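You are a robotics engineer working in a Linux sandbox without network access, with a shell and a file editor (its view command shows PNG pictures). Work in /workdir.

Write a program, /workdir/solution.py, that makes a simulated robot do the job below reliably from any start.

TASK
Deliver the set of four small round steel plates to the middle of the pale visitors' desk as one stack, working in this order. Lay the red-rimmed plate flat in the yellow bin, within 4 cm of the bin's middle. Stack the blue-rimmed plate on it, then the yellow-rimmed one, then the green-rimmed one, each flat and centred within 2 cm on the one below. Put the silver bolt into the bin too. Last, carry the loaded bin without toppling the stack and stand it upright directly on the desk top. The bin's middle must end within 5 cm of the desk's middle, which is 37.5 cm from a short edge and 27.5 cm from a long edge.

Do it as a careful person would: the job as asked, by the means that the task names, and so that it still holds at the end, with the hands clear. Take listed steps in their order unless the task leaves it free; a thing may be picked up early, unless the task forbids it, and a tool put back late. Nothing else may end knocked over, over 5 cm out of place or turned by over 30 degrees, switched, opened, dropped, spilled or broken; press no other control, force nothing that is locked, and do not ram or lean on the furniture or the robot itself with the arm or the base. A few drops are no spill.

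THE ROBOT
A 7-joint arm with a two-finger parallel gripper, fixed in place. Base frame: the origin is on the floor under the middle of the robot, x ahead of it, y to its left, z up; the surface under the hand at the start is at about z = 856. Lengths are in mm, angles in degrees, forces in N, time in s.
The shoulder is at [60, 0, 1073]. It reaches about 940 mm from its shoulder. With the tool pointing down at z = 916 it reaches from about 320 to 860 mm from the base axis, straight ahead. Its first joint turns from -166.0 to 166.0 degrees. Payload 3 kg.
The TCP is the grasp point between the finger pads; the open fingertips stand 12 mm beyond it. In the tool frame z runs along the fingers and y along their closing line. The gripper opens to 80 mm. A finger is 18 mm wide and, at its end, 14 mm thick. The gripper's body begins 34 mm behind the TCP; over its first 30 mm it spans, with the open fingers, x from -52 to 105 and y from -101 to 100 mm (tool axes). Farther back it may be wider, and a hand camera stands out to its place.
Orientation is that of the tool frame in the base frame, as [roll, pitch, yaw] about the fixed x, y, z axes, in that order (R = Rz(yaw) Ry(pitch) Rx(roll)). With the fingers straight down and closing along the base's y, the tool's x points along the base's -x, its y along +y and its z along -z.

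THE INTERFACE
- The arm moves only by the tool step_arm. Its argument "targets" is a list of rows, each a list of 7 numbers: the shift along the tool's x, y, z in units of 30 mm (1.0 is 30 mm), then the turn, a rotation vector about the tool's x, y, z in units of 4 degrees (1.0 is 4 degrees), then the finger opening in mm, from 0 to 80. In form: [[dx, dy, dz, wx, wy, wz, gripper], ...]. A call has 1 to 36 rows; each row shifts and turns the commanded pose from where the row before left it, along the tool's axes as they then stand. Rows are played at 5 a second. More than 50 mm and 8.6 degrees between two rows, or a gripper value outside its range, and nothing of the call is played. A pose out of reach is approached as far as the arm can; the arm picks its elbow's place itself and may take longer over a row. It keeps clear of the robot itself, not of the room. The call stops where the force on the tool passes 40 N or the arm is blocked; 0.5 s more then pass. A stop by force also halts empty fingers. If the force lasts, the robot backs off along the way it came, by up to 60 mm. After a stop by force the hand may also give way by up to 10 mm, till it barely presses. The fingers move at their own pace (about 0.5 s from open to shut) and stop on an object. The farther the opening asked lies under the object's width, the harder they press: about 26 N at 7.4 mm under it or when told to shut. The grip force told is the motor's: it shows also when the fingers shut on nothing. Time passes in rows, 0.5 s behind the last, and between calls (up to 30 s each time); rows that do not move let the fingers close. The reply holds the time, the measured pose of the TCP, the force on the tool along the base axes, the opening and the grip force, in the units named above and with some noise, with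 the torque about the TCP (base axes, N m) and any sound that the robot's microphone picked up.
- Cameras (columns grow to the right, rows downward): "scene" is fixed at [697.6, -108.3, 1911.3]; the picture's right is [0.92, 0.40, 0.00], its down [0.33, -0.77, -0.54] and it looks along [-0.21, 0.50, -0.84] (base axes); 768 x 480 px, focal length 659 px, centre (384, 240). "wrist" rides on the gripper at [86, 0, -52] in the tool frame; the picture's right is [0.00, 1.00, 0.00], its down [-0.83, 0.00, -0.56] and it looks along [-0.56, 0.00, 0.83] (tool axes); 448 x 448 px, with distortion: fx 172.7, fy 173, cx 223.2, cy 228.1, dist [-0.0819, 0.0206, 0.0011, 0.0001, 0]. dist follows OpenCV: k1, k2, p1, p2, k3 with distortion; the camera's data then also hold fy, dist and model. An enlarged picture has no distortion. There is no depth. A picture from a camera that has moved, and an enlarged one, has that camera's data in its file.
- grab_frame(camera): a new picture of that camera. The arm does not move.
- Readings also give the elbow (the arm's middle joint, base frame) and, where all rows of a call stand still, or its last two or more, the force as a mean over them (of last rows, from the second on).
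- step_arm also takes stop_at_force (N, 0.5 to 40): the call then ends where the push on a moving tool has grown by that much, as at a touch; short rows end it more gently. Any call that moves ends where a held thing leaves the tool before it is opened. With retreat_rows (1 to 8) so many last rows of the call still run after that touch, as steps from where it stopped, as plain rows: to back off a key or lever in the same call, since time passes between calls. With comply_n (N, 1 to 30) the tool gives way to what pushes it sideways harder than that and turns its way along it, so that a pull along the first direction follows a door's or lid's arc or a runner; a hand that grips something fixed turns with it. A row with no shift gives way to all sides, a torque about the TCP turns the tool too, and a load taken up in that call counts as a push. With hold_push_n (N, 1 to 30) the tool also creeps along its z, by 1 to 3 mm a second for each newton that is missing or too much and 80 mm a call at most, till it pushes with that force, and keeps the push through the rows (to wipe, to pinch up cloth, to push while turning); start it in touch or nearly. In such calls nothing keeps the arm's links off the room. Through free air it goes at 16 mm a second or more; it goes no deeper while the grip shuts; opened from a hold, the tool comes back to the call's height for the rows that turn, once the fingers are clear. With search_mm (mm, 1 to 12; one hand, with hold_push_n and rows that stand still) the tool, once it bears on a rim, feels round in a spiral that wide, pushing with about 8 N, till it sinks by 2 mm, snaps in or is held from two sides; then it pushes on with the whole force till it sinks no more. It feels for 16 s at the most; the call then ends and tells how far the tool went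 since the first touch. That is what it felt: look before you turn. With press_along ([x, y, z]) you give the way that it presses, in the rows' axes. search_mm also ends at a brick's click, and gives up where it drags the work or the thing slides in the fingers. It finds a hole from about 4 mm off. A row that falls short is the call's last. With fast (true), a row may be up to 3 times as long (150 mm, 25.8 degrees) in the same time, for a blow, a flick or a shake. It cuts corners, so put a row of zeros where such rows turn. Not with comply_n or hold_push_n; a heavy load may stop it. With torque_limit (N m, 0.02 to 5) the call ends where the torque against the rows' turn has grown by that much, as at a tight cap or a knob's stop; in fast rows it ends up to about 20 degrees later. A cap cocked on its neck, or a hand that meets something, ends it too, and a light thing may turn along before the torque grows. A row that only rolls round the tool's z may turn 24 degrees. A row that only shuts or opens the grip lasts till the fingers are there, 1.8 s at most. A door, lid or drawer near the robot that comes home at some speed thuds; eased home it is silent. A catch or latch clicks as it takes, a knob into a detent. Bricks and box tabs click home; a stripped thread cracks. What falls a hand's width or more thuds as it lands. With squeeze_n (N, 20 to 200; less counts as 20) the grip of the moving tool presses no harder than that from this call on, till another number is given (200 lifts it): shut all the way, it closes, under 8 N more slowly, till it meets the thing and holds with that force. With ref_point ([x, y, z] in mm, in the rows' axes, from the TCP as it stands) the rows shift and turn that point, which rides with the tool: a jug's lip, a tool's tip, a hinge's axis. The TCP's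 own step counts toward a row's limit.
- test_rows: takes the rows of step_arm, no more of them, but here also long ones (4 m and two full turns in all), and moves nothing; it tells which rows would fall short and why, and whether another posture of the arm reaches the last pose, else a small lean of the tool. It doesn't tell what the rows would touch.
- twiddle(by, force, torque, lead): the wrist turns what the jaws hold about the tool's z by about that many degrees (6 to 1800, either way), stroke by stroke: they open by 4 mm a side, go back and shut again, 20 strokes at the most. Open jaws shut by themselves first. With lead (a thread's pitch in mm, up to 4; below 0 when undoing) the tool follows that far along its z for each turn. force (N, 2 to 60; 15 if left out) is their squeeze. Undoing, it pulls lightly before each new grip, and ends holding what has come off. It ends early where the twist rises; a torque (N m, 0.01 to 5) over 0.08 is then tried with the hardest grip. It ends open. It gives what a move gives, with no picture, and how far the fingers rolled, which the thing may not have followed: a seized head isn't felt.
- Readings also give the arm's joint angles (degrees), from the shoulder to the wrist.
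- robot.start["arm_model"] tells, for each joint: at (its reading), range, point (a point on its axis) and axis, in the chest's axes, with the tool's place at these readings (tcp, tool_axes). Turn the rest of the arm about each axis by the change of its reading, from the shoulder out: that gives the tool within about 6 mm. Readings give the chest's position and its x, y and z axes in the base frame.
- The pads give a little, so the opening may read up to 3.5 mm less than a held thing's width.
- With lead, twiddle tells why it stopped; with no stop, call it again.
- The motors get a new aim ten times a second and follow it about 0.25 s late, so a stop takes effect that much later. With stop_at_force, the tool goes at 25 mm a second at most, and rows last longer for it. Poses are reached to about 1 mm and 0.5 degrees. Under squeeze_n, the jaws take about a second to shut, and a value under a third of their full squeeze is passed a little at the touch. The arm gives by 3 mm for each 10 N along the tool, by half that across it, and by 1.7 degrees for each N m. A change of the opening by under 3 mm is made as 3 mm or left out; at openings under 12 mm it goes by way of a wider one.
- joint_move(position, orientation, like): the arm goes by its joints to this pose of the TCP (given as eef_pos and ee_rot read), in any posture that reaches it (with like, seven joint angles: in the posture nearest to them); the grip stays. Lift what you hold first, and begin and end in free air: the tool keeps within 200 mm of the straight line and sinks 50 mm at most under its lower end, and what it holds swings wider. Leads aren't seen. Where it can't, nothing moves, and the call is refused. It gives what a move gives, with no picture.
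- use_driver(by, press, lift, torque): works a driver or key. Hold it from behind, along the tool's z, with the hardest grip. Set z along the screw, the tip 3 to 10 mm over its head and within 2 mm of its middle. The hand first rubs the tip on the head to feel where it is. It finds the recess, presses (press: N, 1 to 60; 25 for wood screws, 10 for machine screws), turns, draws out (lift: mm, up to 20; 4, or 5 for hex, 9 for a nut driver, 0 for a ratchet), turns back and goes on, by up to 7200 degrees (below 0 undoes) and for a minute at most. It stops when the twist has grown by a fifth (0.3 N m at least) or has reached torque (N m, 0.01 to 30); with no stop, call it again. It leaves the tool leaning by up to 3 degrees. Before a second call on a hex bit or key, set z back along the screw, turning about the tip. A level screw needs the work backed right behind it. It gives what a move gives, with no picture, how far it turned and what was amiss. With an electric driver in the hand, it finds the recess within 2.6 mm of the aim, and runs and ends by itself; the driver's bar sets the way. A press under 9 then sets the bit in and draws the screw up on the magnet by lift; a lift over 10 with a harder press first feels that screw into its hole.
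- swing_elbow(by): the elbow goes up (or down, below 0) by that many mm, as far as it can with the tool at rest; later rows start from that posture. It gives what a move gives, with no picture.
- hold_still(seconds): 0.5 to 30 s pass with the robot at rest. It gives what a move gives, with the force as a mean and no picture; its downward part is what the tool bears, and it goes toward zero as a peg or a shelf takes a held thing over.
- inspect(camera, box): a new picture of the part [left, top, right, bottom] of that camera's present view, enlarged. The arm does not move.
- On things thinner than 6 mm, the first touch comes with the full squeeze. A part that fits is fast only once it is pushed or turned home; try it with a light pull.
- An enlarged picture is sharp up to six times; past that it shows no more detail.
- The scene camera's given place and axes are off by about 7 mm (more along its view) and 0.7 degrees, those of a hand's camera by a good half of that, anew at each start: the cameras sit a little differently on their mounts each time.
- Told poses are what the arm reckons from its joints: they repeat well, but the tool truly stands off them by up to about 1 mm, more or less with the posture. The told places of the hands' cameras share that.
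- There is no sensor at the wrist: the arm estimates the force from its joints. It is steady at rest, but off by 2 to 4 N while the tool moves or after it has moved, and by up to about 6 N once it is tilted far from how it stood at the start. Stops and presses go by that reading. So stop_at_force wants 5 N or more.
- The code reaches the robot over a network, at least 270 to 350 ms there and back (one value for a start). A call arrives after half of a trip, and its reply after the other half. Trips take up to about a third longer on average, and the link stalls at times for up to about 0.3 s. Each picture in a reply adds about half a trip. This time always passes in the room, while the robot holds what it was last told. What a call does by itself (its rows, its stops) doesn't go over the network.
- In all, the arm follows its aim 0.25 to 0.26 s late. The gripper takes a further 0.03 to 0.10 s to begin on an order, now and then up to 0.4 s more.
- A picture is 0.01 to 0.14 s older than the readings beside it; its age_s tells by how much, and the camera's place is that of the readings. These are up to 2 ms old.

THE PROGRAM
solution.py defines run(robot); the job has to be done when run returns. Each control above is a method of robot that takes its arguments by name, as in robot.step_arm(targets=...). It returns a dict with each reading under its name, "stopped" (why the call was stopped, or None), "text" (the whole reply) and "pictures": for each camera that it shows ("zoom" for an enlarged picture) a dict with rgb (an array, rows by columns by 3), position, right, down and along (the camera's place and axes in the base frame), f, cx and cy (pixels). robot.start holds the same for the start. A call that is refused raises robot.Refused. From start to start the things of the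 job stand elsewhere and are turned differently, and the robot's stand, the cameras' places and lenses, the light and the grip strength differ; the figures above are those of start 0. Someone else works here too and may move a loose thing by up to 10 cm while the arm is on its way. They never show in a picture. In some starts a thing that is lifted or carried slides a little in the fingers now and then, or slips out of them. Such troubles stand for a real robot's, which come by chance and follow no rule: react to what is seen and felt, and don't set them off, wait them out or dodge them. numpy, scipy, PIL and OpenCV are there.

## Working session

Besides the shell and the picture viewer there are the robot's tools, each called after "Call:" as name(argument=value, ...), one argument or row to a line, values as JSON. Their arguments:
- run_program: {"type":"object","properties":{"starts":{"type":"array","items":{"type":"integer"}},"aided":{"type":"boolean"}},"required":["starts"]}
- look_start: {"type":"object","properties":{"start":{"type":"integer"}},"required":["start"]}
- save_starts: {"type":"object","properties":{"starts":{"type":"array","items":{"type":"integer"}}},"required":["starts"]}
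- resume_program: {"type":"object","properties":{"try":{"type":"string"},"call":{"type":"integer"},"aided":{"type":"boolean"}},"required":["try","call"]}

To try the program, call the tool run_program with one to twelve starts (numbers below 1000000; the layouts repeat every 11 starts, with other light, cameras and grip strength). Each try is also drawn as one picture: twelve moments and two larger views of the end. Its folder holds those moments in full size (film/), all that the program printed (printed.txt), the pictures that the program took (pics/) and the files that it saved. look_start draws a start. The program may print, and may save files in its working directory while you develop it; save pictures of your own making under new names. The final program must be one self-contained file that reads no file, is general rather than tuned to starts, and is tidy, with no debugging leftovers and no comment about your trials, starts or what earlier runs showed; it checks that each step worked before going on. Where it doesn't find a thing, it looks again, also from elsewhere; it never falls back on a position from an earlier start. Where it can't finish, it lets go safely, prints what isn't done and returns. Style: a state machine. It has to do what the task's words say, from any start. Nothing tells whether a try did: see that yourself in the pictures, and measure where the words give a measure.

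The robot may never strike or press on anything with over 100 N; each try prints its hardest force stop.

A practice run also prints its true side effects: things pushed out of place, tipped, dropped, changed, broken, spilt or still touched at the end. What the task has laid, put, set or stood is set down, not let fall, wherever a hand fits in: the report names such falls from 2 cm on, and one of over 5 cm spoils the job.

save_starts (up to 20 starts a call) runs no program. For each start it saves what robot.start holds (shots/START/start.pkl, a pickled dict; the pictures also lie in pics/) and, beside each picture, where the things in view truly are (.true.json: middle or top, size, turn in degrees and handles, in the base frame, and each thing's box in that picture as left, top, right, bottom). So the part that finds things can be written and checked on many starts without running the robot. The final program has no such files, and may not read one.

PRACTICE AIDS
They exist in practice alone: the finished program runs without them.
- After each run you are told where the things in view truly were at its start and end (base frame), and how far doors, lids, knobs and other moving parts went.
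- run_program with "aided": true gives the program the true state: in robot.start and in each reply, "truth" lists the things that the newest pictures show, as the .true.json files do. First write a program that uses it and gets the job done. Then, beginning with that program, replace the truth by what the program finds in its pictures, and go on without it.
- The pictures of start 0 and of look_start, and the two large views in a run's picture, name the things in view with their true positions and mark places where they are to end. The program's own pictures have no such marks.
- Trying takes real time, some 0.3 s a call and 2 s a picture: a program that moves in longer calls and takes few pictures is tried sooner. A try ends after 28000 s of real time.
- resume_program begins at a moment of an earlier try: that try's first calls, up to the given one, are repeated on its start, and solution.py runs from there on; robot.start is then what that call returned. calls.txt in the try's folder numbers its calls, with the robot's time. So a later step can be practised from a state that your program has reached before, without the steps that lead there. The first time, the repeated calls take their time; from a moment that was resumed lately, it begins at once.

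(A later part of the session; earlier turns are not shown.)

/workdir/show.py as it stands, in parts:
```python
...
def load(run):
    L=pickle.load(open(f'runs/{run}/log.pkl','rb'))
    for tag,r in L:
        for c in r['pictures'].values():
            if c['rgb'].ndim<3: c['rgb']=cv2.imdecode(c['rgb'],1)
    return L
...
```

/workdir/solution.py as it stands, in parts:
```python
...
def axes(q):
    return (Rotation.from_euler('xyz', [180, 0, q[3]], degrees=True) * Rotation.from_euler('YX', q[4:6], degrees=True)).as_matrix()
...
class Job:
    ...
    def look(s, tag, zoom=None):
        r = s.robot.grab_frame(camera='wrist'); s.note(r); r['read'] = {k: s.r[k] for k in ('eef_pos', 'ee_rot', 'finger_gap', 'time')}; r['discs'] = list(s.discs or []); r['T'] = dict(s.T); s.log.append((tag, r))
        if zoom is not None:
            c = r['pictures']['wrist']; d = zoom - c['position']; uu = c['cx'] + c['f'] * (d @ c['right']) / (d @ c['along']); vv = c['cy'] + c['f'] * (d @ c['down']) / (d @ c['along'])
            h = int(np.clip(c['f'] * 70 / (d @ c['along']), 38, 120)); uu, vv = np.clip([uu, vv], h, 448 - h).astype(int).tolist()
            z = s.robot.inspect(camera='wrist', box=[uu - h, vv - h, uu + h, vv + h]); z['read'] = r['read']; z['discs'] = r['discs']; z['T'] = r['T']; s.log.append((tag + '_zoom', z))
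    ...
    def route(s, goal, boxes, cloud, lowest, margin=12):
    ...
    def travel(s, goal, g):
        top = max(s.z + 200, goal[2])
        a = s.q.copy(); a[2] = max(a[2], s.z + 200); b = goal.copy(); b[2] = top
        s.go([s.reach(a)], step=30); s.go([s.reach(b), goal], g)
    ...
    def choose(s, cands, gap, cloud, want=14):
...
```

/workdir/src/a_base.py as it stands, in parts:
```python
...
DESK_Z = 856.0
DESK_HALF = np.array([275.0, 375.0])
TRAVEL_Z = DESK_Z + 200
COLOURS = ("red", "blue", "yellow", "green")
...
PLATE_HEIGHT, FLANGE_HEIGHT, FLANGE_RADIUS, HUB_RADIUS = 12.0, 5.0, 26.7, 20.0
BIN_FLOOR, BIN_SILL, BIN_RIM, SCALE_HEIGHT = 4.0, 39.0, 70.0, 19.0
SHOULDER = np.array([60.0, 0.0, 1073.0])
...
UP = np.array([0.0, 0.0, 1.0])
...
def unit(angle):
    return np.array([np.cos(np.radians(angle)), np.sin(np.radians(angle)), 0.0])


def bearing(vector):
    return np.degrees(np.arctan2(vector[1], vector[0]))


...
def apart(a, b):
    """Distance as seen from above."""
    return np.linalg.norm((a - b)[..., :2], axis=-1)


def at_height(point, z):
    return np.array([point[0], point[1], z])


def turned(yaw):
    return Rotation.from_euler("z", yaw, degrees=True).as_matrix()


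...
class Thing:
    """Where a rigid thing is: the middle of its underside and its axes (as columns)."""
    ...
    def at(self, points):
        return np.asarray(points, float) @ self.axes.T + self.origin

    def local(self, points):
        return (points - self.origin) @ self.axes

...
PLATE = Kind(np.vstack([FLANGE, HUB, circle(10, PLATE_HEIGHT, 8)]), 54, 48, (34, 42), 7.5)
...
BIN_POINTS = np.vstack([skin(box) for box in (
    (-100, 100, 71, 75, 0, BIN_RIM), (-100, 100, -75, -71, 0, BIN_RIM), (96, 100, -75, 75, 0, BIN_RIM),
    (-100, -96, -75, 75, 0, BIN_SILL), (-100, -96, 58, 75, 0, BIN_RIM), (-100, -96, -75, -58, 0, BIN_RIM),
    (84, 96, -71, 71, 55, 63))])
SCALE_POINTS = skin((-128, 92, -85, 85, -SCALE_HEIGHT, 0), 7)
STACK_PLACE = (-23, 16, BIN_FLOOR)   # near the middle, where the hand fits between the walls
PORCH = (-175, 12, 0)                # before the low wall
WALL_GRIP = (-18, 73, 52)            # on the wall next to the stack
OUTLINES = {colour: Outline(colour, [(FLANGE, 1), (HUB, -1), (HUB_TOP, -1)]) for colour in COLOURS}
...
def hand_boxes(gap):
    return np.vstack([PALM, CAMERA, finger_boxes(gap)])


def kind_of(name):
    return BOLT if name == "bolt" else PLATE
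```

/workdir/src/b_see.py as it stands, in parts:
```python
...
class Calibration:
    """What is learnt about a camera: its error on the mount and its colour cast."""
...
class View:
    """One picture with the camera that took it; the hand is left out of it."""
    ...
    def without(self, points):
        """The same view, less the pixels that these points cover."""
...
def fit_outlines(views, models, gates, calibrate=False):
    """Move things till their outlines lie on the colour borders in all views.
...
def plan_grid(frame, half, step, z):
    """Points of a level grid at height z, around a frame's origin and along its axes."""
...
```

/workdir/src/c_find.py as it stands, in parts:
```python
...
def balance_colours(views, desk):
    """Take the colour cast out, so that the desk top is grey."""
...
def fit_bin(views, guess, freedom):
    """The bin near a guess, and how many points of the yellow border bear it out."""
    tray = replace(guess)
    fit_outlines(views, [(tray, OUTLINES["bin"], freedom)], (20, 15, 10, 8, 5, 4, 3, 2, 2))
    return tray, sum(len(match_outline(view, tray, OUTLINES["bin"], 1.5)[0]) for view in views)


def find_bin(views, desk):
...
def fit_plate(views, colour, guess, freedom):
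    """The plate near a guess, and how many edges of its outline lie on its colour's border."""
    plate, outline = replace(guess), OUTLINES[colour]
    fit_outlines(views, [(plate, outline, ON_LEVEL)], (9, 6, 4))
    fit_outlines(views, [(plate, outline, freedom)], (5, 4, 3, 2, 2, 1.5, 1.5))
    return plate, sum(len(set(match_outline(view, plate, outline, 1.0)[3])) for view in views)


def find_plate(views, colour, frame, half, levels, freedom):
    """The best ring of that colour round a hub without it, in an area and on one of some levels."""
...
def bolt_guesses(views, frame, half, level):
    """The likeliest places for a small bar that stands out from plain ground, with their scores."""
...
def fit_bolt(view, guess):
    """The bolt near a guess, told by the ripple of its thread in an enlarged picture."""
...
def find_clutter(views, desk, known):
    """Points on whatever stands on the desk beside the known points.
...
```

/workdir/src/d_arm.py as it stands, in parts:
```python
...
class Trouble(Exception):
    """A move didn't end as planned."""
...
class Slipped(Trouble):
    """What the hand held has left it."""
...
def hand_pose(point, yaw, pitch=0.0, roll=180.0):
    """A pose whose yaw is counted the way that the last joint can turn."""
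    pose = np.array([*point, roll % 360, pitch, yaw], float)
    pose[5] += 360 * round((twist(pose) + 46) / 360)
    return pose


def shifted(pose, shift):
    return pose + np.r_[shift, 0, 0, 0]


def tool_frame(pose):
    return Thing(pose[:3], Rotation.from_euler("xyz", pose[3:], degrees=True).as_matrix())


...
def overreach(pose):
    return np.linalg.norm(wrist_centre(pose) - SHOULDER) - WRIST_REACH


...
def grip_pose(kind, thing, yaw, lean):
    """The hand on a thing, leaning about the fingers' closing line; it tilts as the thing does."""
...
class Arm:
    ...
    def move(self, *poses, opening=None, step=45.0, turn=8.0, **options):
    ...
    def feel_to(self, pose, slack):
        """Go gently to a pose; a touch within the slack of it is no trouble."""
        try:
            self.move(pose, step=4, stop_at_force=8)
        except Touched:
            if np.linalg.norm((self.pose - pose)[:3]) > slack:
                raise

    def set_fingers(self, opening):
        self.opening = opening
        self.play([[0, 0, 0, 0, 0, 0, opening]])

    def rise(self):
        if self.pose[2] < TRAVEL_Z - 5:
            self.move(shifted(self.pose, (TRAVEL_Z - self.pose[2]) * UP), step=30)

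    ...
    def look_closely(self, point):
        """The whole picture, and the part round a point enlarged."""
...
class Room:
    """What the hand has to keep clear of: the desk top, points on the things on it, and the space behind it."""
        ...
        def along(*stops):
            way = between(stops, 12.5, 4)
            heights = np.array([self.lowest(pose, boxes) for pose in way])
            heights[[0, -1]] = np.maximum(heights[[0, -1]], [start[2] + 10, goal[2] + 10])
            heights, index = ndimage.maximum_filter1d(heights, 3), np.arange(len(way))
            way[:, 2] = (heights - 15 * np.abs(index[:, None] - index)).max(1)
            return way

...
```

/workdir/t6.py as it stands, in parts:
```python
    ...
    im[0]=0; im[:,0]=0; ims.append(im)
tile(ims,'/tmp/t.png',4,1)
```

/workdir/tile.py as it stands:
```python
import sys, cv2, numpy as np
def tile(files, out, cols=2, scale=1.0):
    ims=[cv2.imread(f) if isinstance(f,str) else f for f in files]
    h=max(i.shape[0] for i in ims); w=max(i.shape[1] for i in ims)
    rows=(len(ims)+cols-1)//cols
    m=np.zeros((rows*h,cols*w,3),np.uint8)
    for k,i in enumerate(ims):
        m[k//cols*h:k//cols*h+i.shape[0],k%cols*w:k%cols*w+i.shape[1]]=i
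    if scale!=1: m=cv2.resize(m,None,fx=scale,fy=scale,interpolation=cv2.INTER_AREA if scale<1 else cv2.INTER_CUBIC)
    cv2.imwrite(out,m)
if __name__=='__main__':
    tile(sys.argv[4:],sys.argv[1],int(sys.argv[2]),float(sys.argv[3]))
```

```bash
cd /workdir; cat > src/e_job.py <<'E'
# ---------------------------------------------------------------- the job

class State(Enum):
    """Each state is the method of Job with that name, which returns the next state."""
    FIND_DESK = "find_desk"
    SURVEY = "survey"
    DECIDE = "decide"
    SEARCH = "search"
    APPROACH = "approach"
    GRIP = "grip"
    CARRY = "carry"
    SET_DOWN = "set_down"
    INSPECT = "inspect"
    GRIP_BIN = "grip_bin"
    CARRY_BIN = "carry_bin"
    RECOVER = "recover"
    GIVE_UP = "give_up"
    END = "end"


class Job:
    # x, y and height from the desk's middle, yaw from the desk's, and pitch
    SURVEY_POSES = ((-110, 0, 340, 180, 0), (0, -130, 300, 270, -10), (70, 0, 260, 330, -25), (-70, 110, 320, 120, 0))
    MOST_VISITS = 12   # of one state for one thing

    def __init__(self, robot):
        self.arm = Arm(robot)
        self.desk = self.tray = self.scale = self.clutter = None
        self.things = {}       # where the plates and the bolt were last known to be
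        self.unsure = []       # which of them have to be looked for
        self.laid = []         # which of them have been set down in their places
        self.name = "desk"     # what is being worked on
        self.holding = False
        self.blocked = False   # the held thing didn't get to its place
        self.lean = 0          # of the hand on the thing
        self.aim = None        # the pose to grip at or to let go at
        self.target = None     # where the held thing is to lie
        self.visits = Counter()

    def run(self):
        state = State.FIND_DESK
        while state is not State.END:
            self.visits[state, self.name] += 1
            if self.visits[state, self.name] > self.MOST_VISITS:
                state = State.GIVE_UP
            try:
                state = getattr(self, state.value)()
            except Trouble as trouble:
                print(f"{state.value} ({self.name}): {trouble}")
                state = State.END if state is State.GIVE_UP else State.RECOVER
        self.report()

    # ---- what is known

    def in_bin(self, thing):
        return (np.abs(self.tray.local(thing.origin)[:2]) < [98, 73]).all()

    def ground(self, thing):
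        return self.tray.origin[2] + BIN_FLOOR if self.in_bin(thing) else DESK_Z

    def stack(self):
        return [name for name in self.laid if name in COLOURS]

    def waiting(self):
        return [name for name in (*COLOURS, "bolt") if name not in self.laid]

    def strays(self):
        """Plates that lie in the bin but are no part of the stack."""
        return [name for name in COLOURS if name not in self.laid and name in self.things and self.in_bin(self.things[name])]

    def delivered(self):
        return apart(self.tray.origin, self.desk.origin) < 25 and self.tray.origin[2] == DESK_Z

    def points(self, but=(), above=0.0):
        """Points on all that stands on the desk."""
        parts = [kind_of(name).points @ thing.axes.T + thing.origin for name, thing in self.things.items() if name not in but]
        points = np.vstack(parts + [self.scale, self.clutter] + [self.tray.at(BIN_POINTS)] * ("bin" not in but))
        return points[points[:, 2] > above]

    def move_bin_to(self, tray):
        """Note a new place of the bin; what lies in it has gone along."""
        if tray.tilt < 4:
            level = min(DESK_Z, DESK_Z + SCALE_HEIGHT, key=lambda z: abs(z - tray.origin[2]))
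            tray = Thing(at_height(tray.origin, level), turned(tray.yaw))
        for name, thing in self.things.items():
            if self.tray and self.in_bin(thing):
                self.things[name] = Thing(tray.at(self.tray.local(thing.origin)), tray.axes @ self.tray.axes.T @ thing.axes)
        self.tray = tray

    def settled(self, plate):
        """A measured plate, laid flat on the ground or on other plates where it nearly is."""
        ground = self.ground(plate)
        level = ground + PLATE_HEIGHT * max(0, round((plate.origin[2] - ground + 1) / PLATE_HEIGHT))
        return Thing(at_height(plate.origin, level), np.eye(3)) if plate.tilt < 7 else plate

    # ---- looking

    def viewpoint(self, point, yaw):
        place = at_height(point, TRAVEL_Z) + 35 * unit(yaw)
        place -= max(0, self.desk.local(place)[0] - DESK_HALF[0] + 75) * self.desk.axes[:, 0]
        return hand_pose(place, yaw)

    def look_from(self, point, yaws):
        """Whole and enlarged pictures of a point from some sides."""
        views = []
        for yaw in yaws:
            self.arm.travel(self.viewpoint(point, yaw))
            views += self.arm.look_closely(point)
        return views[::2], views[1::2]

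    def look_round(self, point):
        return self.look_from(point, bearing(point - SHOULDER) + np.array([115, 230, 345]))

    def look_over_desk(self, attempt):
        """Pictures of the whole desk, from other places at each attempt."""
        views = []
        for x, y, height, yaw, pitch in self.SURVEY_POSES:
            place = self.desk.at([x, y, height]) + 40 * (attempt > 1) * unit(140 * attempt)
            self.arm.travel(hand_pose(place, self.desk.yaw + yaw, pitch))
            views.append(self.arm.look())
        return views

    def see_bolt(self, zoom, guess):
        return fit_bolt(zoom.without(self.points(["bolt"], guess[2] + 3)), guess)

    def see_again(self, name):
        """A thing near its last place, from where the hand is."""
        thing = self.things[name]
        if name == "bolt":
            return self.see_bolt(self.arm.look_closely(thing.origin)[1], thing.origin)
        view = self.arm.look()
        plate, support = fit_plate([view], name, thing, ON_LEVEL)
        return plate if support >= 25 else find_plate([view], name, thing, (130, 130), [thing.origin[2]], ON_LEVEL)

    def pick_out_plate(self, views, frame, half):
        plate = find_plate(views, self.name, frame, half, DESK_Z + PLATE_HEIGHT * np.arange(6), ANYHOW)
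        if plate is None:
            return None
        plate, support = fit_plate(self.look_round(plate.origin)[1], self.name, plate, ANYHOW)
        return self.settled(plate) if support >= 45 else None

    def pick_out_bolt(self, views, frame, half):
        for level in (DESK_Z, self.tray.origin[2] + BIN_FLOOR):
            others = self.points(["bolt"], level + 3)
            for guess in bolt_guesses([view.without(others) for view in views], frame, half, level):
                if self.ground(Thing(guess, np.eye(3))) != level:
                    continue
                for yaw in bearing(guess - SHOULDER) + np.array([180, 300]):
                    bolt = self.see_bolt(self.look_from(guess, [yaw])[1][0], guess)
                    if bolt:
                        return bolt
        return None

    # ---- choosing poses

    def grips(self, thing):
        """Ways to take the thing in hand, as (cost, pose, yaw, lean)."""
        if self.name == "bolt":
            yaws = [(thing.yaw + side + skew, abs(skew) / 3) for side in (0, 180) for skew in (0, -15, 15, -30, 30, -42, 42)]
            leans, final = (0, 15, -15, 25, -25, -32, -38), self.tray.yaw + 270
        else:
            yaws = [(self.tray.yaw + turn, 0) for turn in range(0, 360, 10)]
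            leans, final = (0, 12, -12, 22, -22), self.tray.yaw + 90
        options = []
        for (yaw, cost), lean in itertools.product(yaws, leans):
            pose = grip_pose(kind_of(self.name), thing, yaw, lean)
            cost += abs(pose[5] - hand_pose(self.tray.origin, final)[5]) / 40 + (12 + abs(lean) / 3) * (lean != 0)
            options.append((cost, pose, yaw, lean))
        return options

    def places_in_bin(self):
        """Ways to lay the held thing in its place, as (cost, pose, place)."""
        if self.name == "bolt":
            places = [(drop / 2, self.tray.at([x, y, BIN_FLOOR + drop]), 270 + turn) for x, y, drop, turn in
                      itertools.product(range(-64, -44, 4), range(-38, -18, 4), (0, 4), (-20, -10, 0, 10, 20))]
        else:
            place = self.things[self.stack()[-1]].at(PLATE_HEIGHT * UP) if self.stack() else self.tray.at(STACK_PLACE)
            places = [(abs(turn) / 2, place, 90 + turn) for turn in (0, -8, 8, -16, 16)]
        return [self.way_to_lay(cost, place, self.tray.yaw + turn) for cost, place, turn in places]

    def free_places(self):
        """Ways to put the held thing aside on the desk, where it is easy to take."""
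        here = self.arm.pose
        spots = plan_grid(self.desk, DESK_HALF - 100, 25, DESK_Z).reshape(-1, 3)
        room = apart(self.points([self.name], DESK_Z + 8)[::5, None], spots).min(0)
        return [self.way_to_lay(apart(spot, here[:3]) / 40 + max(0, 150 - free) / 5 + abs(turn) / 30, spot, here[5] + turn)
                for spot, free in zip(spots, room) for turn in (0, -45, 45)
                if free > 55 and overreach(hand_pose(spot + 100 * UP, 0)) < -10]

    def way_to_lay(self, cost, place, yaw):
        thing = Thing(place, turned(yaw))
        return cost, grip_pose(kind_of(self.name), thing, yaw, self.lean), thing

    def wall_grip(self, tray):
        return grip_pose(replace(PLATE, tips=-12), Thing(tray.at(WALL_GRIP), tray.axes), tray.yaw + 180, 0)

    # ---- the states

    def find_desk(self):
        start = self.arm.robot.start["pictures"]
        views = [self.arm.view(start["wrist"]), View(start["scene"], Calibration())]
        self.desk = find_desk(views)
        for side in (115, 230, 345):
            if self.desk is None:
                here = self.arm.pose[:3]
                self.arm.travel(hand_pose(here, bearing(here - SHOULDER) + side))
                views.append(self.arm.look())
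                self.desk = find_desk([views[1], views[-1]])
        return State.SURVEY if self.desk else State.GIVE_UP

    def survey(self):
        """See the whole desk, and learn the camera's error from what the views have in common."""
        views = self.look_over_desk(self.visits[State.SURVEY, self.name])
        desk = find_desk(views)
        if desk is None:
            return State.SURVEY
        self.desk = desk
        balance_colours(views, desk)
        fit_outlines(views, [(desk, OUTLINES["desk"], UPRIGHT)], (30, 20, 12, 8, 5))
        plates = {name: find_plate(views, name, desk, DESK_HALF, [DESK_Z], ON_LEVEL) for name in COLOURS if name not in self.laid}
        plates = {name: plate for name, plate in plates.items() if plate}
        models = [(desk, OUTLINES["desk"], UPRIGHT)] + [(plate, OUTLINES[name], ON_LEVEL) for name, plate in plates.items()]
        fit_outlines(views, models, (8, 6, 4, 3, 2, 2), calibrate=True)
        tray = find_bin(views, desk)
        if tray is None:
            return State.SURVEY
        self.move_bin_to(tray)
        self.things.update(plates)
        if self.scale is None:
            self.scale = self.tray.at(SCALE_POINTS)
        self.clutter = np.empty((0, 3))
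        self.clutter = find_clutter(views, desk, self.points())
        if "bolt" not in self.things:
            bolt = self.pick_out_bolt(views, desk, DESK_HALF)
            self.things.update({"bolt": bolt} if bolt else {})
        self.unsure += [name for name in self.waiting() if name not in self.things]
        return State.INSPECT

    def decide(self):
        if self.unsure:
            self.name = self.unsure[0]
            return State.SEARCH
        if self.waiting():
            self.name = max(self.strays(), key=lambda name: self.things[name].origin[2], default=self.waiting()[0])
            return State.APPROACH
        self.name = "bin"
        return State.END if self.delivered() else State.GRIP_BIN

    def search(self):
        """Look for a thing from several sides: round its last place, then all over the desk."""
        pick_out = self.pick_out_bolt if self.name == "bolt" else self.pick_out_plate
        last, attempt = self.things.get(self.name), self.visits[State.SEARCH, self.name]
        found = last and pick_out(self.look_round(last.origin)[0], last, (150, 150))
        found = found or pick_out(self.look_over_desk(attempt + 1), self.desk, DESK_HALF)
        if found is None:
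            return State.SEARCH
        self.things[self.name] = found
        self.unsure = [name for name in self.unsure if name != self.name]
        return State.INSPECT

    def approach(self):
        """Come down over the thing in stages, and see at each that it is still there."""
        kind, thing = kind_of(self.name), self.things[self.name]
        option = Room(self.desk, self.points([self.name])).choose(self.grips(thing), hand_boxes(kind.opening))
        if option is None:
            raise Trouble("there is no room for the hand")
        _, self.aim, yaw, self.lean = option
        normal = thing.axes[:, 2]
        self.arm.travel(np.r_[at_height(self.aim[:3] + 60 * normal, TRAVEL_Z), self.aim[3:]])
        for height in (60, 14, 0):
            seen = self.see_again(self.name)
            if seen is None:
                raise Trouble("it isn't where it was")
            self.things[self.name] = seen
            if apart(seen.origin, thing.origin) > 7:
                return State.APPROACH
            self.aim = grip_pose(kind, seen, yaw, self.lean)
            if height:
                self.arm.move(shifted(self.aim, height * normal), opening=kind.opening, step=height / 2 + 10)
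        return State.GRIP

    def grip(self):
        self.arm.feel_to(self.aim, slack=3.5)
        self.arm.set_fingers(0)
        self.check_grip(kind_of(self.name).widths)
        self.holding, self.blocked = True, False
        return State.CARRY

    def check_grip(self, widths):
        if not widths[0] < self.arm.gap < widths[1]:
            raise Slipped(f"the fingers are {self.arm.gap:.0f} mm apart")

    def carry(self):
        """Bring the held thing over its place or, if it can't go there yet, over a free spot."""
        kind = kind_of(self.name)
        load = tool_frame(grip_pose(kind, Thing(np.zeros(3), np.eye(3)), 0, self.lean)).local(kind.points)
        boxes = np.vstack([hand_boxes(kind.release), np.c_[load.min(0), load.max(0)][None]])
        option = None
        if self.name == self.waiting()[0] and self.strays() in ([], [self.name]) and self.lean == 0 and not self.blocked:
            options = self.places_in_bin()
            level = min(place.origin[2] for *_, place in options)
            option = Room(self.desk, self.points([self.name], level + 2)).choose(options, boxes)
        room = Room(self.desk, self.points([self.name]))
        option = option or room.choose(self.free_places(), boxes, wanted=20)
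        if option is None:
            return State.GIVE_UP
        _, self.aim, self.target = option
        way = room.route(self.arm.pose, self.aim, boxes, self.tray.at(PORCH) if self.in_bin(self.target) else None)
        self.arm.move(*way)
        self.check_grip(kind.widths)
        return State.SET_DOWN

    def set_down(self):
        self.arm.feel_to(shifted(self.aim, -0.5 * UP), slack=6)
        self.check_grip(kind_of(self.name).widths)
        self.arm.set_fingers(kind_of(self.name).release)
        self.holding = False
        self.things[self.name] = Thing(at_height(self.target.origin, self.ground(self.target)), self.target.axes) \
            if self.name == "bolt" else self.target
        if not self.in_bin(self.target):
            return State.DECIDE
        self.laid.append(self.name)
        return State.INSPECT

    def inspect(self):
        """See where the bin is, and whether all that was laid in it lies as it should."""
        views, zooms = self.look_from(self.tray.at(STACK_PLACE) + 20 * UP, self.tray.yaw + np.array([90, 180]))
        tray, support = fit_bin(views, self.tray, np.array([20, 20, 6, 3, 3, 6]))
        if support < 400:
            return State.SURVEY
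        self.move_bin_to(tray)
        for name in self.stack():
            plate, support = fit_plate(zooms, name, self.things[name], ON_LEVEL)
            if support >= 30:
                self.things[name] = plate
        while self.stack() and not self.strays() and not self.stack_is_sound(zooms):
            self.doubt(self.stack()[-1])
        if "bolt" in self.laid:
            guess = self.things["bolt"].origin
            bolt = self.see_bolt(self.arm.look_closely(guess)[1], guess)
            if bolt and self.in_bin(bolt):
                self.things["bolt"] = bolt
            else:
                self.doubt("bolt")
        return State.DECIDE

    def stack_is_sound(self, views):
        plates = [self.things[name] for name in self.stack()]
        top, support = fit_plate(views, self.stack()[-1], plates[-1], ANYHOW)
        flat = support >= 30 and top.tilt < 7 and abs(top.origin[2] - plates[-1].origin[2]) < 6
        centred = all(apart(lower.origin, upper.origin) < 12 for lower, upper in zip(plates, plates[1:]))
        return flat and centred and apart(plates[0].origin, self.tray.origin) < 36

    def doubt(self, name):
        self.laid.remove(name)
        self.unsure.append(name)

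    def grip_bin(self):
        pose, normal = self.wall_grip(self.tray), self.tray.axes[:, 2]
        self.arm.travel(np.r_[at_height(pose, TRAVEL_Z), pose[3:]])
        self.arm.move(shifted(pose, 70 * normal), opening=20, step=30)
        tray, support = fit_bin([self.arm.look()], self.tray, UPRIGHT)
        if support < 150 or apart(tray.origin, self.tray.origin) > 7:
            return State.INSPECT
        self.arm.move(shifted(pose, 40 * normal), step=15)
        self.arm.feel_to(pose, slack=3)
        self.arm.set_fingers(0)
        self.check_grip(WALL_WIDTHS)
        self.holding = True
        return State.CARRY_BIN

    def carry_bin(self):
        """Carry the bin slowly and low to the desk's middle, turned so that it and the hand have room there."""
        load = tool_frame(self.wall_grip(self.tray)).local(self.tray.at(BIN_POINTS))
        boxes = np.vstack([hand_boxes(20), np.c_[load.min(0), load.max(0)][None]])
        places = [(abs(turn) / 4 + shift / 2, Thing(self.desk.origin + shift * unit(side), turned(self.tray.yaw + turn)))
                  for turn in range(-30, 31, 5) for shift, side in [(0, 0)] + [(15, side) for side in range(0, 360, 60)]]
        room = Room(self.desk, self.points([*self.things, "bin"]))
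        option = room.choose([(cost, self.wall_grip(place), place) for cost, place in places], boxes, wanted=25)
        if option is None:
            return State.GIVE_UP
        _, goal, place = option
        start, height = self.arm.pose, DESK_Z + SCALE_HEIGHT + WALL_GRIP[2] + 22
        lifted, over = (np.r_[at_height(pose, height), pose[3:]] for pose in (start, goal))
        self.arm.move(lifted, step=3)
        self.check_grip(WALL_WIDTHS)
        self.arm.move(over, step=10, turn=1.5)
        self.arm.move(goal, goal, goal, step=3)
        self.check_grip(WALL_WIDTHS)
        self.arm.set_fingers(20)
        self.holding = False
        self.move_bin_to(place)
        self.arm.move(shifted(goal, 45 * UP), step=10)
        return State.INSPECT

    def recover(self):
        """Put aside what is still held, get the hand clear, and find out how things lie now."""
        if self.holding and self.name != "bin":
            kind = kind_of(self.name)
            if kind.widths[0] < self.arm.gap < kind.widths[1]:
                self.blocked = True
                return State.CARRY
            self.things[self.name] = Thing(at_height(self.arm.pose, DESK_Z), np.eye(3))
        self.let_go()
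        if self.clutter is None:
            return State.SURVEY if self.desk else State.FIND_DESK
        if self.name == "bin":
            return State.SURVEY
        return State.SEARCH if self.name in self.waiting() else State.INSPECT

    def let_go(self):
        """Lower what is held till it rests, open the fingers and take the hand away."""
        if self.holding and self.arm.gap > 1:
            height = WALL_GRIP[2] if self.name == "bin" else kind_of(self.name).tips + 12
            self.arm.feel_to(np.r_[at_height(self.arm.pose, DESK_Z + height), self.arm.pose[3:]], slack=np.inf)
        if self.arm.opening == 0:
            self.arm.set_fingers(min(80, self.arm.gap + 12))
        self.holding = False
        self.arm.rise()

    def give_up(self):
        self.let_go()
        return State.END

    def report(self):
        missing = [f"the {name} isn't in the bin" if name == "bolt" else f"the {name}-rimmed plate isn't stacked"
                   for name in self.waiting()]
        if self.tray is None or not self.delivered():
            missing.append("the bin doesn't stand at the desk's middle")
        print("Not done: " + "; ".join(missing) if missing else "Done: the loaded bin stands at the desk's middle.")


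def run(robot):
    Job(robot).run()
E
sed -i 's/^WALL_GRIP = .*/WALL_GRIP = (-18, 73, 55)            # on the wall next to the stack\nWALL_WIDTHS = (1.2, 7)/' src/a_base.py
cat > harness.py <<'E'


# ======== development only
import pickle, time, traceback
LOG, NOTES = [], []
class Recorder:
    def __init__(s, robot): s.r = robot; s.start = robot.start; s.Refused = robot.Refused; LOG.append(('start', {}, robot.start)); s.tag = ''
    def __getattr__(s, n):
        def call(**kw):
            r = getattr(s.r, n)(**kw); LOG.append((n + ':' + s.tag, kw, r)); return r
        return call
def _spy(name, fmt):
    f = globals()[name]
    def g(*a, **k):
        r = f(*a, **k); NOTES.append('    %s %s' % (name, fmt(a, r))); return r
    globals()[name] = g
def _t(t): return None if t is None else (t.origin.round(1).tolist(), round(t.yaw), round(t.tilt, 1))
_spy('fit_plate', lambda a, r: (a[1], len(a[0]), _t(r[0]), r[1]))
_spy('fit_bin', lambda a, r: (len(a[0]), _t(r[0]), r[1]))
_spy('fit_bolt', lambda a, r: _t(r))
_spy('bolt_guesses', lambda a, r: np.round(r).tolist())
def run(robot):
    rec = Recorder(robot); job = Job(rec); seq = []
    for st in State:
        if st is State.END: continue
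        def w(st=st, f=getattr(job, st.value)):
            rec.tag = st.value + '_' + job.name; t0 = time.process_time()
            NOTES.append('%6.1f call %d %s %s pose %s gap %.1f' % (job.arm.reading['time'], len(LOG) - 1, st.value, job.name, job.arm.pose.round().astype(int).tolist(), job.arm.gap))
            if st.value in ('search', 'survey', 'give_up'): seq.append(st.value + ':' + job.name)
            try: return f()
            except Trouble as e: NOTES.append('  TROUBLE %s at %s' % (e, job.arm.pose.round().astype(int).tolist())); raise
        setattr(job, st.value, w)
    globals().get('HOOK', lambda j: 0)(job)
    try: job.run(); print(round(job.arm.reading['time']), 's', *seq[1:])
    except Exception: print(traceback.format_exc()[-900:])
    finally:
        open('notes.txt', 'w').write('\n'.join(NOTES))
        if not hasattr(robot, 'replay'):
            for tag, kw, r in LOG:
                for c in r.get('pictures', {}).values(): c['rgb'] = cv2.imencode('.png', c['rgb'])[1]
            pickle.dump(LOG, open('log.pkl', 'wb'))
E
cat > build.sh <<'E'
#!/bin/bash
# build.sh final | dev [hook]
cat src/*.py > solution.py
if [ "$1" = dev ]; then cat harness.py $2 >> solution.py; fi
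python -c "import solution"; wc -l solution.py
E
chmod +x build.sh; ./build.sh dev
```

```text
1221 solution.py
```

Call:
run_program(
  starts=[0],
  aided=true,
)

```text
start 0: the program ran to its end; ended at 366 s after 164 calls; force stops 0; side effects: none; picture: runs/011_start0/film.png
truly, at the start (base frame, mm): stop disc middle [349.0, 530.0, 862.0], turned -151.0 degrees; mill bin top [709.0, 371.0, 879.0], turned -45.0 degrees; stop disc middle [515.0, 582.0, 862.0], turned -4.0 degrees; stop disc middle [413.0, 246.0, 862.0], turned -5.0 degrees; stop disc middle [496.0, 282.0, 862.0], turned 147.0 degrees; bolt middle [431.0, 438.0, 865.0], turned 142.0 degrees; worn end mill bin middle [709.0, 371.0, 910.0], turned -45.0 degrees; visitor counter top [537.0, 519.0, 856.0], turned -64.0 degrees; potted plant middle [282.0, 633.0, 933.0], turned -45.0 degrees; bowl of dried flowers middle [325.0, 771.0, 911.0], turned -45.0 degrees
truly, at the end (base frame, mm): stop disc middle [512.0, 516.0, 866.0], turned 48.0 degrees; mill bin top [539.0, 520.0, 860.0], turned -46.0 degrees; stop disc middle [511.0, 517.0, 878.0], turned -5.0 degrees; stop disc middle [511.0, 517.0, 890.0], turned -6.0 degrees; stop disc middle [510.0, 518.0, 902.0], turned 122.0 degrees; bolt middle [525.0, 456.0, 869.0], turned 133.0 degrees; worn end mill bin middle [539.0, 520.0, 891.0], turned -46.0 degrees; visitor counter top [537.0, 519.0, 856.0], turned -64.0 degrees; potted plant middle [282.0, 633.0, 933.0], turned -45.0 degrees; bench scale middle [696.0, 358.0, 865.0], turned -45.0 degrees; leaflet box middle [575.0, 780.0, 886.0], turned -64.0 degrees; bench scale tare button middle [674.0, 258.0, 875.0], slid to -0.0 (shut 0.0, open 2.0); bowl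 of dried flowers middle [325.0, 771.0, 911.0], turned -45.0 degrees
truly, parts that move: bench scale tare button slides from 0 (shut) to 2 (open) mm: 0.2 at the start, -0 to 2 on the way, -0 at the end
carry (bolt): stopped in row 8: the held thing left the tool; the commanded pose is now the measured one
Done: the loaded bin stands at the desk's middle.
363 s search:bolt
```

```bash
cd /workdir; wc -l src/* harness.py; cut -c1-130 runs/011_start0/notes.txt | awk 'NR<=62 || /bolt|bin|TROUBLE/' | head -130
```

```text
  170 src/a_base.py
  210 src/b_see.py
  154 src/c_find.py
  212 src/d_arm.py
  434 src/e_job.py
   41 harness.py
 1221 total
   0.0 call 0 find_desk desk pose [297, 446, 1168, 180, 0, 180] gap 80.0
   0.0 call 0 survey desk pose [297, 446, 1168, 180, 0, 180] gap 80.0
    fit_plate ('red', 4, ([346.4, 531.9, 856.0], 0, np.float64(0.0)), 172)
    fit_plate ('red', 4, ([388.9, 551.3, 856.0], 0, np.float64(0.0)), 20)
    fit_plate ('red', 4, ([389.7, 510.7, 856.0], 0, np.float64(0.0)), 17)
    fit_plate ('blue', 4, ([514.9, 583.2, 856.0], 0, np.float64(0.0)), 179)
    fit_plate ('blue', 4, ([515.1, 536.1, 856.0], 0, np.float64(0.0)), 24)
    fit_plate ('blue', 4, ([484.7, 546.5, 856.0], 0, np.float64(0.0)), 22)
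    fit_plate ('yellow', 4, ([409.4, 243.3, 856.0], 0, np.float64(0.0)), 188)
    fit_plate ('yellow', 4, ([455.0, 245.2, 856.0], 0, np.float64(0.0)), 14)
    fit_plate ('yellow', 4, ([405.5, 287.0, 856.0], 0, np.float64(0.0)), 7)
    fit_plate ('green', 4, ([493.6, 279.6, 856.0], 0, np.float64(0.0)), 182)
    fit_plate ('green', 4, ([533.8, 299.7, 856.0], 0, np.float64(0.0)), 19)
    fit_plate ('green', 4, ([485.4, 323.6, 856.0], 0, np.float64(0.0)), 13)
    fit_bin (4, ([710.0, 369.9, 872.3], 45, np.float64(0.9)), 1459)
    fit_bin (4, ([713.9, 368.2, 886.9], 125, np.float64(9.7)), 279)
    fit_bin (4, ([710.7, 370.1, 871.8], -135, np.float64(1.5)), 1151)
    fit_bin (4, ([706.2, 370.9, 875.7], -56, np.float64(13.4)), 309)
    bolt_guesses [[433.0, 440.0, 856.0], [385.0, 232.0, 856.0], [524.0, 805.0, 856.0]]
    fit_bolt ([427.0, 440.5, 856.0], 147, np.float64(0.0))
  23.6 call 11 inspect desk pose [412, 414, 1055, 180, 0, 230] gap 80.0
    fit_bin (2, ([709.9, 370.3, 873.0], 45, np.float64(0.9)), 786)
  32.9 call 17 decide desk pose [658, 340, 1057, 180, 0, 225] gap 80.0
  32.9 call 17 approach red pose [658, 340, 1057, 180, 0, 225] gap 80.0
    fit_plate ('red', 1, ([349.6, 530.0, 856.0], 0, np.float64(0.0)), 66)
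    fit_plate ('red', 1, ([349.8, 530.0, 856.0], 0, np.float64(0.0)), 51)
    fit_plate ('red', 1, ([349.7, 530.7, 856.0], 0, np.float64(0.0)), 44)
  41.3 call 23 grip red pose [351, 530, 890, 180, 0, 295] gap 54.1
  45.3 call 25 carry red pose [349, 530, 875, 180, 0, 295] gap 39.0
  71.2 call 26 set_down red pose [683, 365, 912, 180, 0, 135] gap 39.0
  74.1 call 28 inspect red pose [682, 366, 899, 180, 0, 135] gap 48.3
    fit_bin (2, ([709.8, 370.2, 872.6], 45, np.float64(0.7)), 835)
    fit_plate ('red', 2, ([682.2, 365.9, 879.0], 135, np.float64(0.0)), 129)
    fit_plate ('red', 2, ([682.4, 365.9, 878.1], 135, np.float64(1.0)), 129)
  82.3 call 35 decide red pose [657, 340, 1056, 180, 0, 225] gap 80.0
  82.3 call 35 approach blue pose [657, 340, 1056, 180, 0, 225] gap 80.0
    fit_plate ('blue', 1, ([516.5, 580.9, 856.0], 0, np.float64(0.0)), 69)
    fit_plate ('blue', 1, ([516.4, 580.9, 856.0], 0, np.float64(0.0)), 55)
    fit_plate ('blue', 1, ([516.8, 581.0, 856.0], 0, np.float64(0.0)), 48)
  91.4 call 41 grip blue pose [517, 581, 890, 180, 0, 135] gap 54.1
  95.5 call 43 carry blue pose [516, 581, 875, 180, 0, 135] gap 39.0
 120.6 call 44 set_down blue pose [682, 366, 922, 180, 0, 135] gap 39.0
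 123.3 call 46 inspect blue pose [682, 366, 910, 180, 0, 135] gap 48.0
    fit_bin (2, ([709.8, 370.3, 872.9], 45, np.float64(1.0)), 850)
    fit_plate ('red', 2, ([679.5, 362.5, 879.0], 135, np.float64(0.0)), 14)
    fit_plate ('blue', 2, ([680.9, 366.7, 891.0], 135, np.float64(0.0)), 131)
    fit_plate ('blue', 2, ([681.0, 366.7, 890.7], 135, np.float64(0.8)), 133)
 131.4 call 53 decide blue pose [658, 340, 1056, 180, 0, 225] gap 80.0
 131.4 call 53 approach yellow pose [658, 340, 1056, 180, 0, 225] gap 80.0
    fit_plate ('yellow', 1, ([413.2, 245.8, 856.0], 0, np.float64(0.0)), 68)
    fit_plate ('yellow', 1, ([413.1, 245.5, 856.0], 0, np.float64(0.0)), 54)
    fit_plate ('yellow', 1, ([413.4, 245.6, 856.0], 0, np.float64(0.0)), 44)
 140.4 call 59 grip yellow pose [413, 246, 890, 180, 0, 135] gap 54.1
 144.4 call 61 carry yellow pose [414, 246, 876, 180, 0, 135] gap 39.0
 159.0 call 62 set_down yellow pose [680, 366, 931, 180, 0, 135] gap 39.0
 161.8 call 64 inspect yellow pose [681, 366, 923, 180, 0, 135] gap 48.0
    fit_bin (2, ([709.7, 370.4, 872.3], 45, np.float64(0.7)), 789)
    fit_plate ('red', 2, ([679.7, 362.8, 879.0], 135, np.float64(0.0)), 15)
    fit_plate ('blue', 2, ([681.6, 366.9, 891.0], 135, np.float64(0.0)), 15)
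    fit_plate ('yellow', 2, ([680.5, 366.6, 903.0], 135, np.float64(0.0)), 91)
    fit_plate ('yellow', 2, ([681.1, 366.5, 901.8], 135, np.float64(0.6)), 90)
 169.3 call 71 decide yellow pose [658, 340, 1056, 180, 0, 225] gap 80.0
    fit_bin (2, ([709.6, 370.3, 872.1], 45, np.float64(0.7)), 785)
 207.4 call 89 approach bolt pose [657, 341, 1055, 180, 0, 225] gap 80.0
    fit_bolt ([427.7, 440.5, 856.0], 144, np.float64(0.0))
    fit_bolt ([426.3, 441.2, 856.0], 144, np.float64(0.0))
    fit_bolt ([427.0, 441.2, 856.0], 147, np.float64(0.0))
 218.9 call 98 grip bolt pose [426, 442, 884, 180, 0, 327] gap 40.0
 223.4 call 100 carry bolt pose [427, 441, 870, 180, 0, 327] gap 9.0
  TROUBLE stopped in row 8: the held thing left the tool; the commanded pose is now the measured one at [481, 288, 881, 180, 0, 32
 240.5 call 101 recover bolt pose [481, 288, 881, 180, 0, 323] gap 0.0
 244.1 call 103 search bolt pose [481, 287, 1055, 180, 0, 323] gap 12.2
    bolt_guesses [[486.0, 295.0, 856.0], [338.0, 303.0, 856.0], [374.0, 155.0, 856.0]]
    fit_bolt ([478.3, 301.0, 856.0], 153, np.float64(0.0))
 266.2 call 115 inspect bolt pose [457, 276, 1056, 180, 0, 214] gap 79.7
    fit_bin (2, ([709.8, 370.3, 872.2], 45, np.float64(0.7)), 771)
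 275.2 call 121 decide bolt pose [657, 340, 1056, 180, 0, 225] gap 79.7
 275.2 call 121 approach bolt pose [657, 340, 1056, 180, 0, 225] gap 79.7
    fit_bolt ([479.0, 300.3, 856.0], 150, np.float64(0.0))
    fit_bolt ([477.6, 301.0, 856.0], 150, np.float64(0.0))
    fit_bolt ([478.3, 299.6, 856.0], 147, np.float64(0.0))
 287.1 call 130 grip bolt pose [477, 301, 885, 180, 0, 333] gap 39.7
 291.6 call 132 carry bolt pose [478, 299, 869, 180, 0, 333] gap 9.0
 307.6 call 133 set_down bolt pose [691, 309, 955, 180, 0, 315] gap 9.0
 313.4 call 135 inspect bolt pose [692, 310, 892, 180, 0, 315] gap 15.7
    fit_bin (2, ([709.6, 370.7, 872.3], 45, np.float64(0.6)), 791)
    fit_bolt ([691.1, 309.2, 879.0], 138, np.float64(0.0))
 325.4 call 144 decide bolt pose [657, 341, 1055, 180, 0, 226] gap 80.0
 325.4 call 144 grip_bin bin pose [657, 341, 1055, 180, 0, 226] gap 80.0
    fit_bin (1, ([708.1, 370.7, 875.0], 45, np.float64(0.0)), 648)
 337.7 call 150 carry_bin bin pose [646, 410, 931, 181, 0, 225] gap 3.2
 354.0 call 155 inspect bin pose [478, 557, 953, 178, 0, 225] gap 19.8
    fit_bin (2, ([540.7, 519.2, 854.0], 44, np.float64(0.7)), 888)
    fit_bolt ([520.0, 459.4, 860.0], 138, np.float64(0.0))
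 363.4 call 164 decide bin pose [489, 491, 1056, 180, 0, 225] gap 80.0
```

View /workdir/runs/011_start0/film.png

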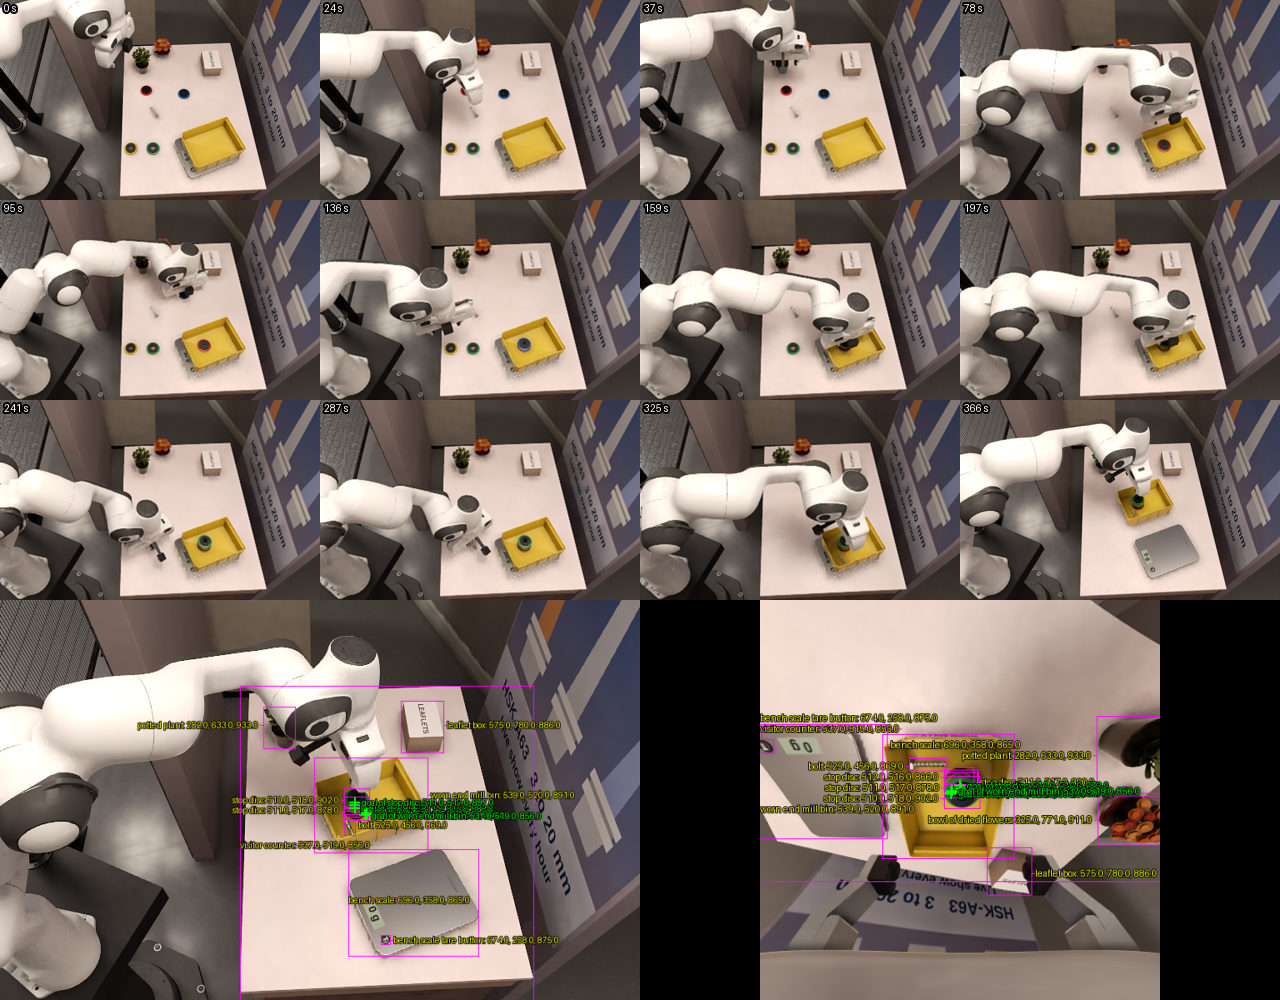

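```bash
cd /workdir; cat > lg.py <<'E'
import pickle,sys,cv2,numpy as np
from tile import tile
def load(run):
    L=pickle.load(open(f'runs/{run}/log.pkl','rb'))
    for tag,kw,r in L:
        for c in r.get('pictures',{}).values():
            if c['rgb'].ndim<3: c['rgb']=cv2.imdecode(c['rgb'],1)
    return L
if __name__=='__main__':
    # lg.py run calls|prefix cols scale
    ims=[]
    for run in sys.argv[1].split(','):
        for i,(tag,kw,r) in enumerate(load(run)):
            if any((p.isdigit() and int(p)==i) or ('-' in p and int(p.split('-')[0])<=i<=int(p.split('-')[1])) or tag.startswith(p) for p in sys.argv[2].split(',')):
                for k,c in r.get('pictures',{}).items():
                    im=cv2.resize(np.ascontiguousarray(c['rgb'][...,::-1]),(448,448),interpolation=cv2.INTER_AREA); cv2.putText(im,'%s %d %s'%(run[9:],i,tag.split(':')[-1]),(4,14),0,.5,(255,0,255),1); ims.append(im)
    tile(ims,'/tmp/t.png',int(sys.argv[3]),float(sys.argv[4]))
E
python lg.py 011_start0 inspect:inspect_green,inspect:inspect_bin,inspect:inspect_yellow 4 0.9
python - <<'E'
from lg import *
L=load('011_start0'); last=None
for i,(tag,kw,r) in enumerate(L):
    for t in r.get('truth',[]):
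        if 'tare' in t['name'] and str(t)!=last: last=str(t); print(i,tag,{k:v for k,v in t.items() if k not in('name','box','size')})
E
```

```text
Traceback (most recent call last):
  File "/workdir/lg.py", line 13, in <module>
    for i,(tag,kw,r) in enumerate(load(run)):
                                  ~~~~^^^^^
  File "/workdir/lg.py", line 4, in load
    L=pickle.load(open(f'runs/{run}/log.pkl','rb'))
                  ~~~~^^^^^^^^^^^^^^^^^^^^^^^^^^^^
FileNotFoundError: [Errno 2] No such file or directory: 'runs/011_start0/log.pkl'
Traceback (most recent call last):
  File "<stdin>", line 2, in <module>
  File "/workdir/lg.py", line 4, in load
    L=pickle.load(open(f'runs/{run}/log.pkl','rb'))
                  ~~~~^^^^^^^^^^^^^^^^^^^^^^^^^^^^
FileNotFoundError: [Errno 2] No such file or directory: 'runs/011_start0/log.pkl'
```

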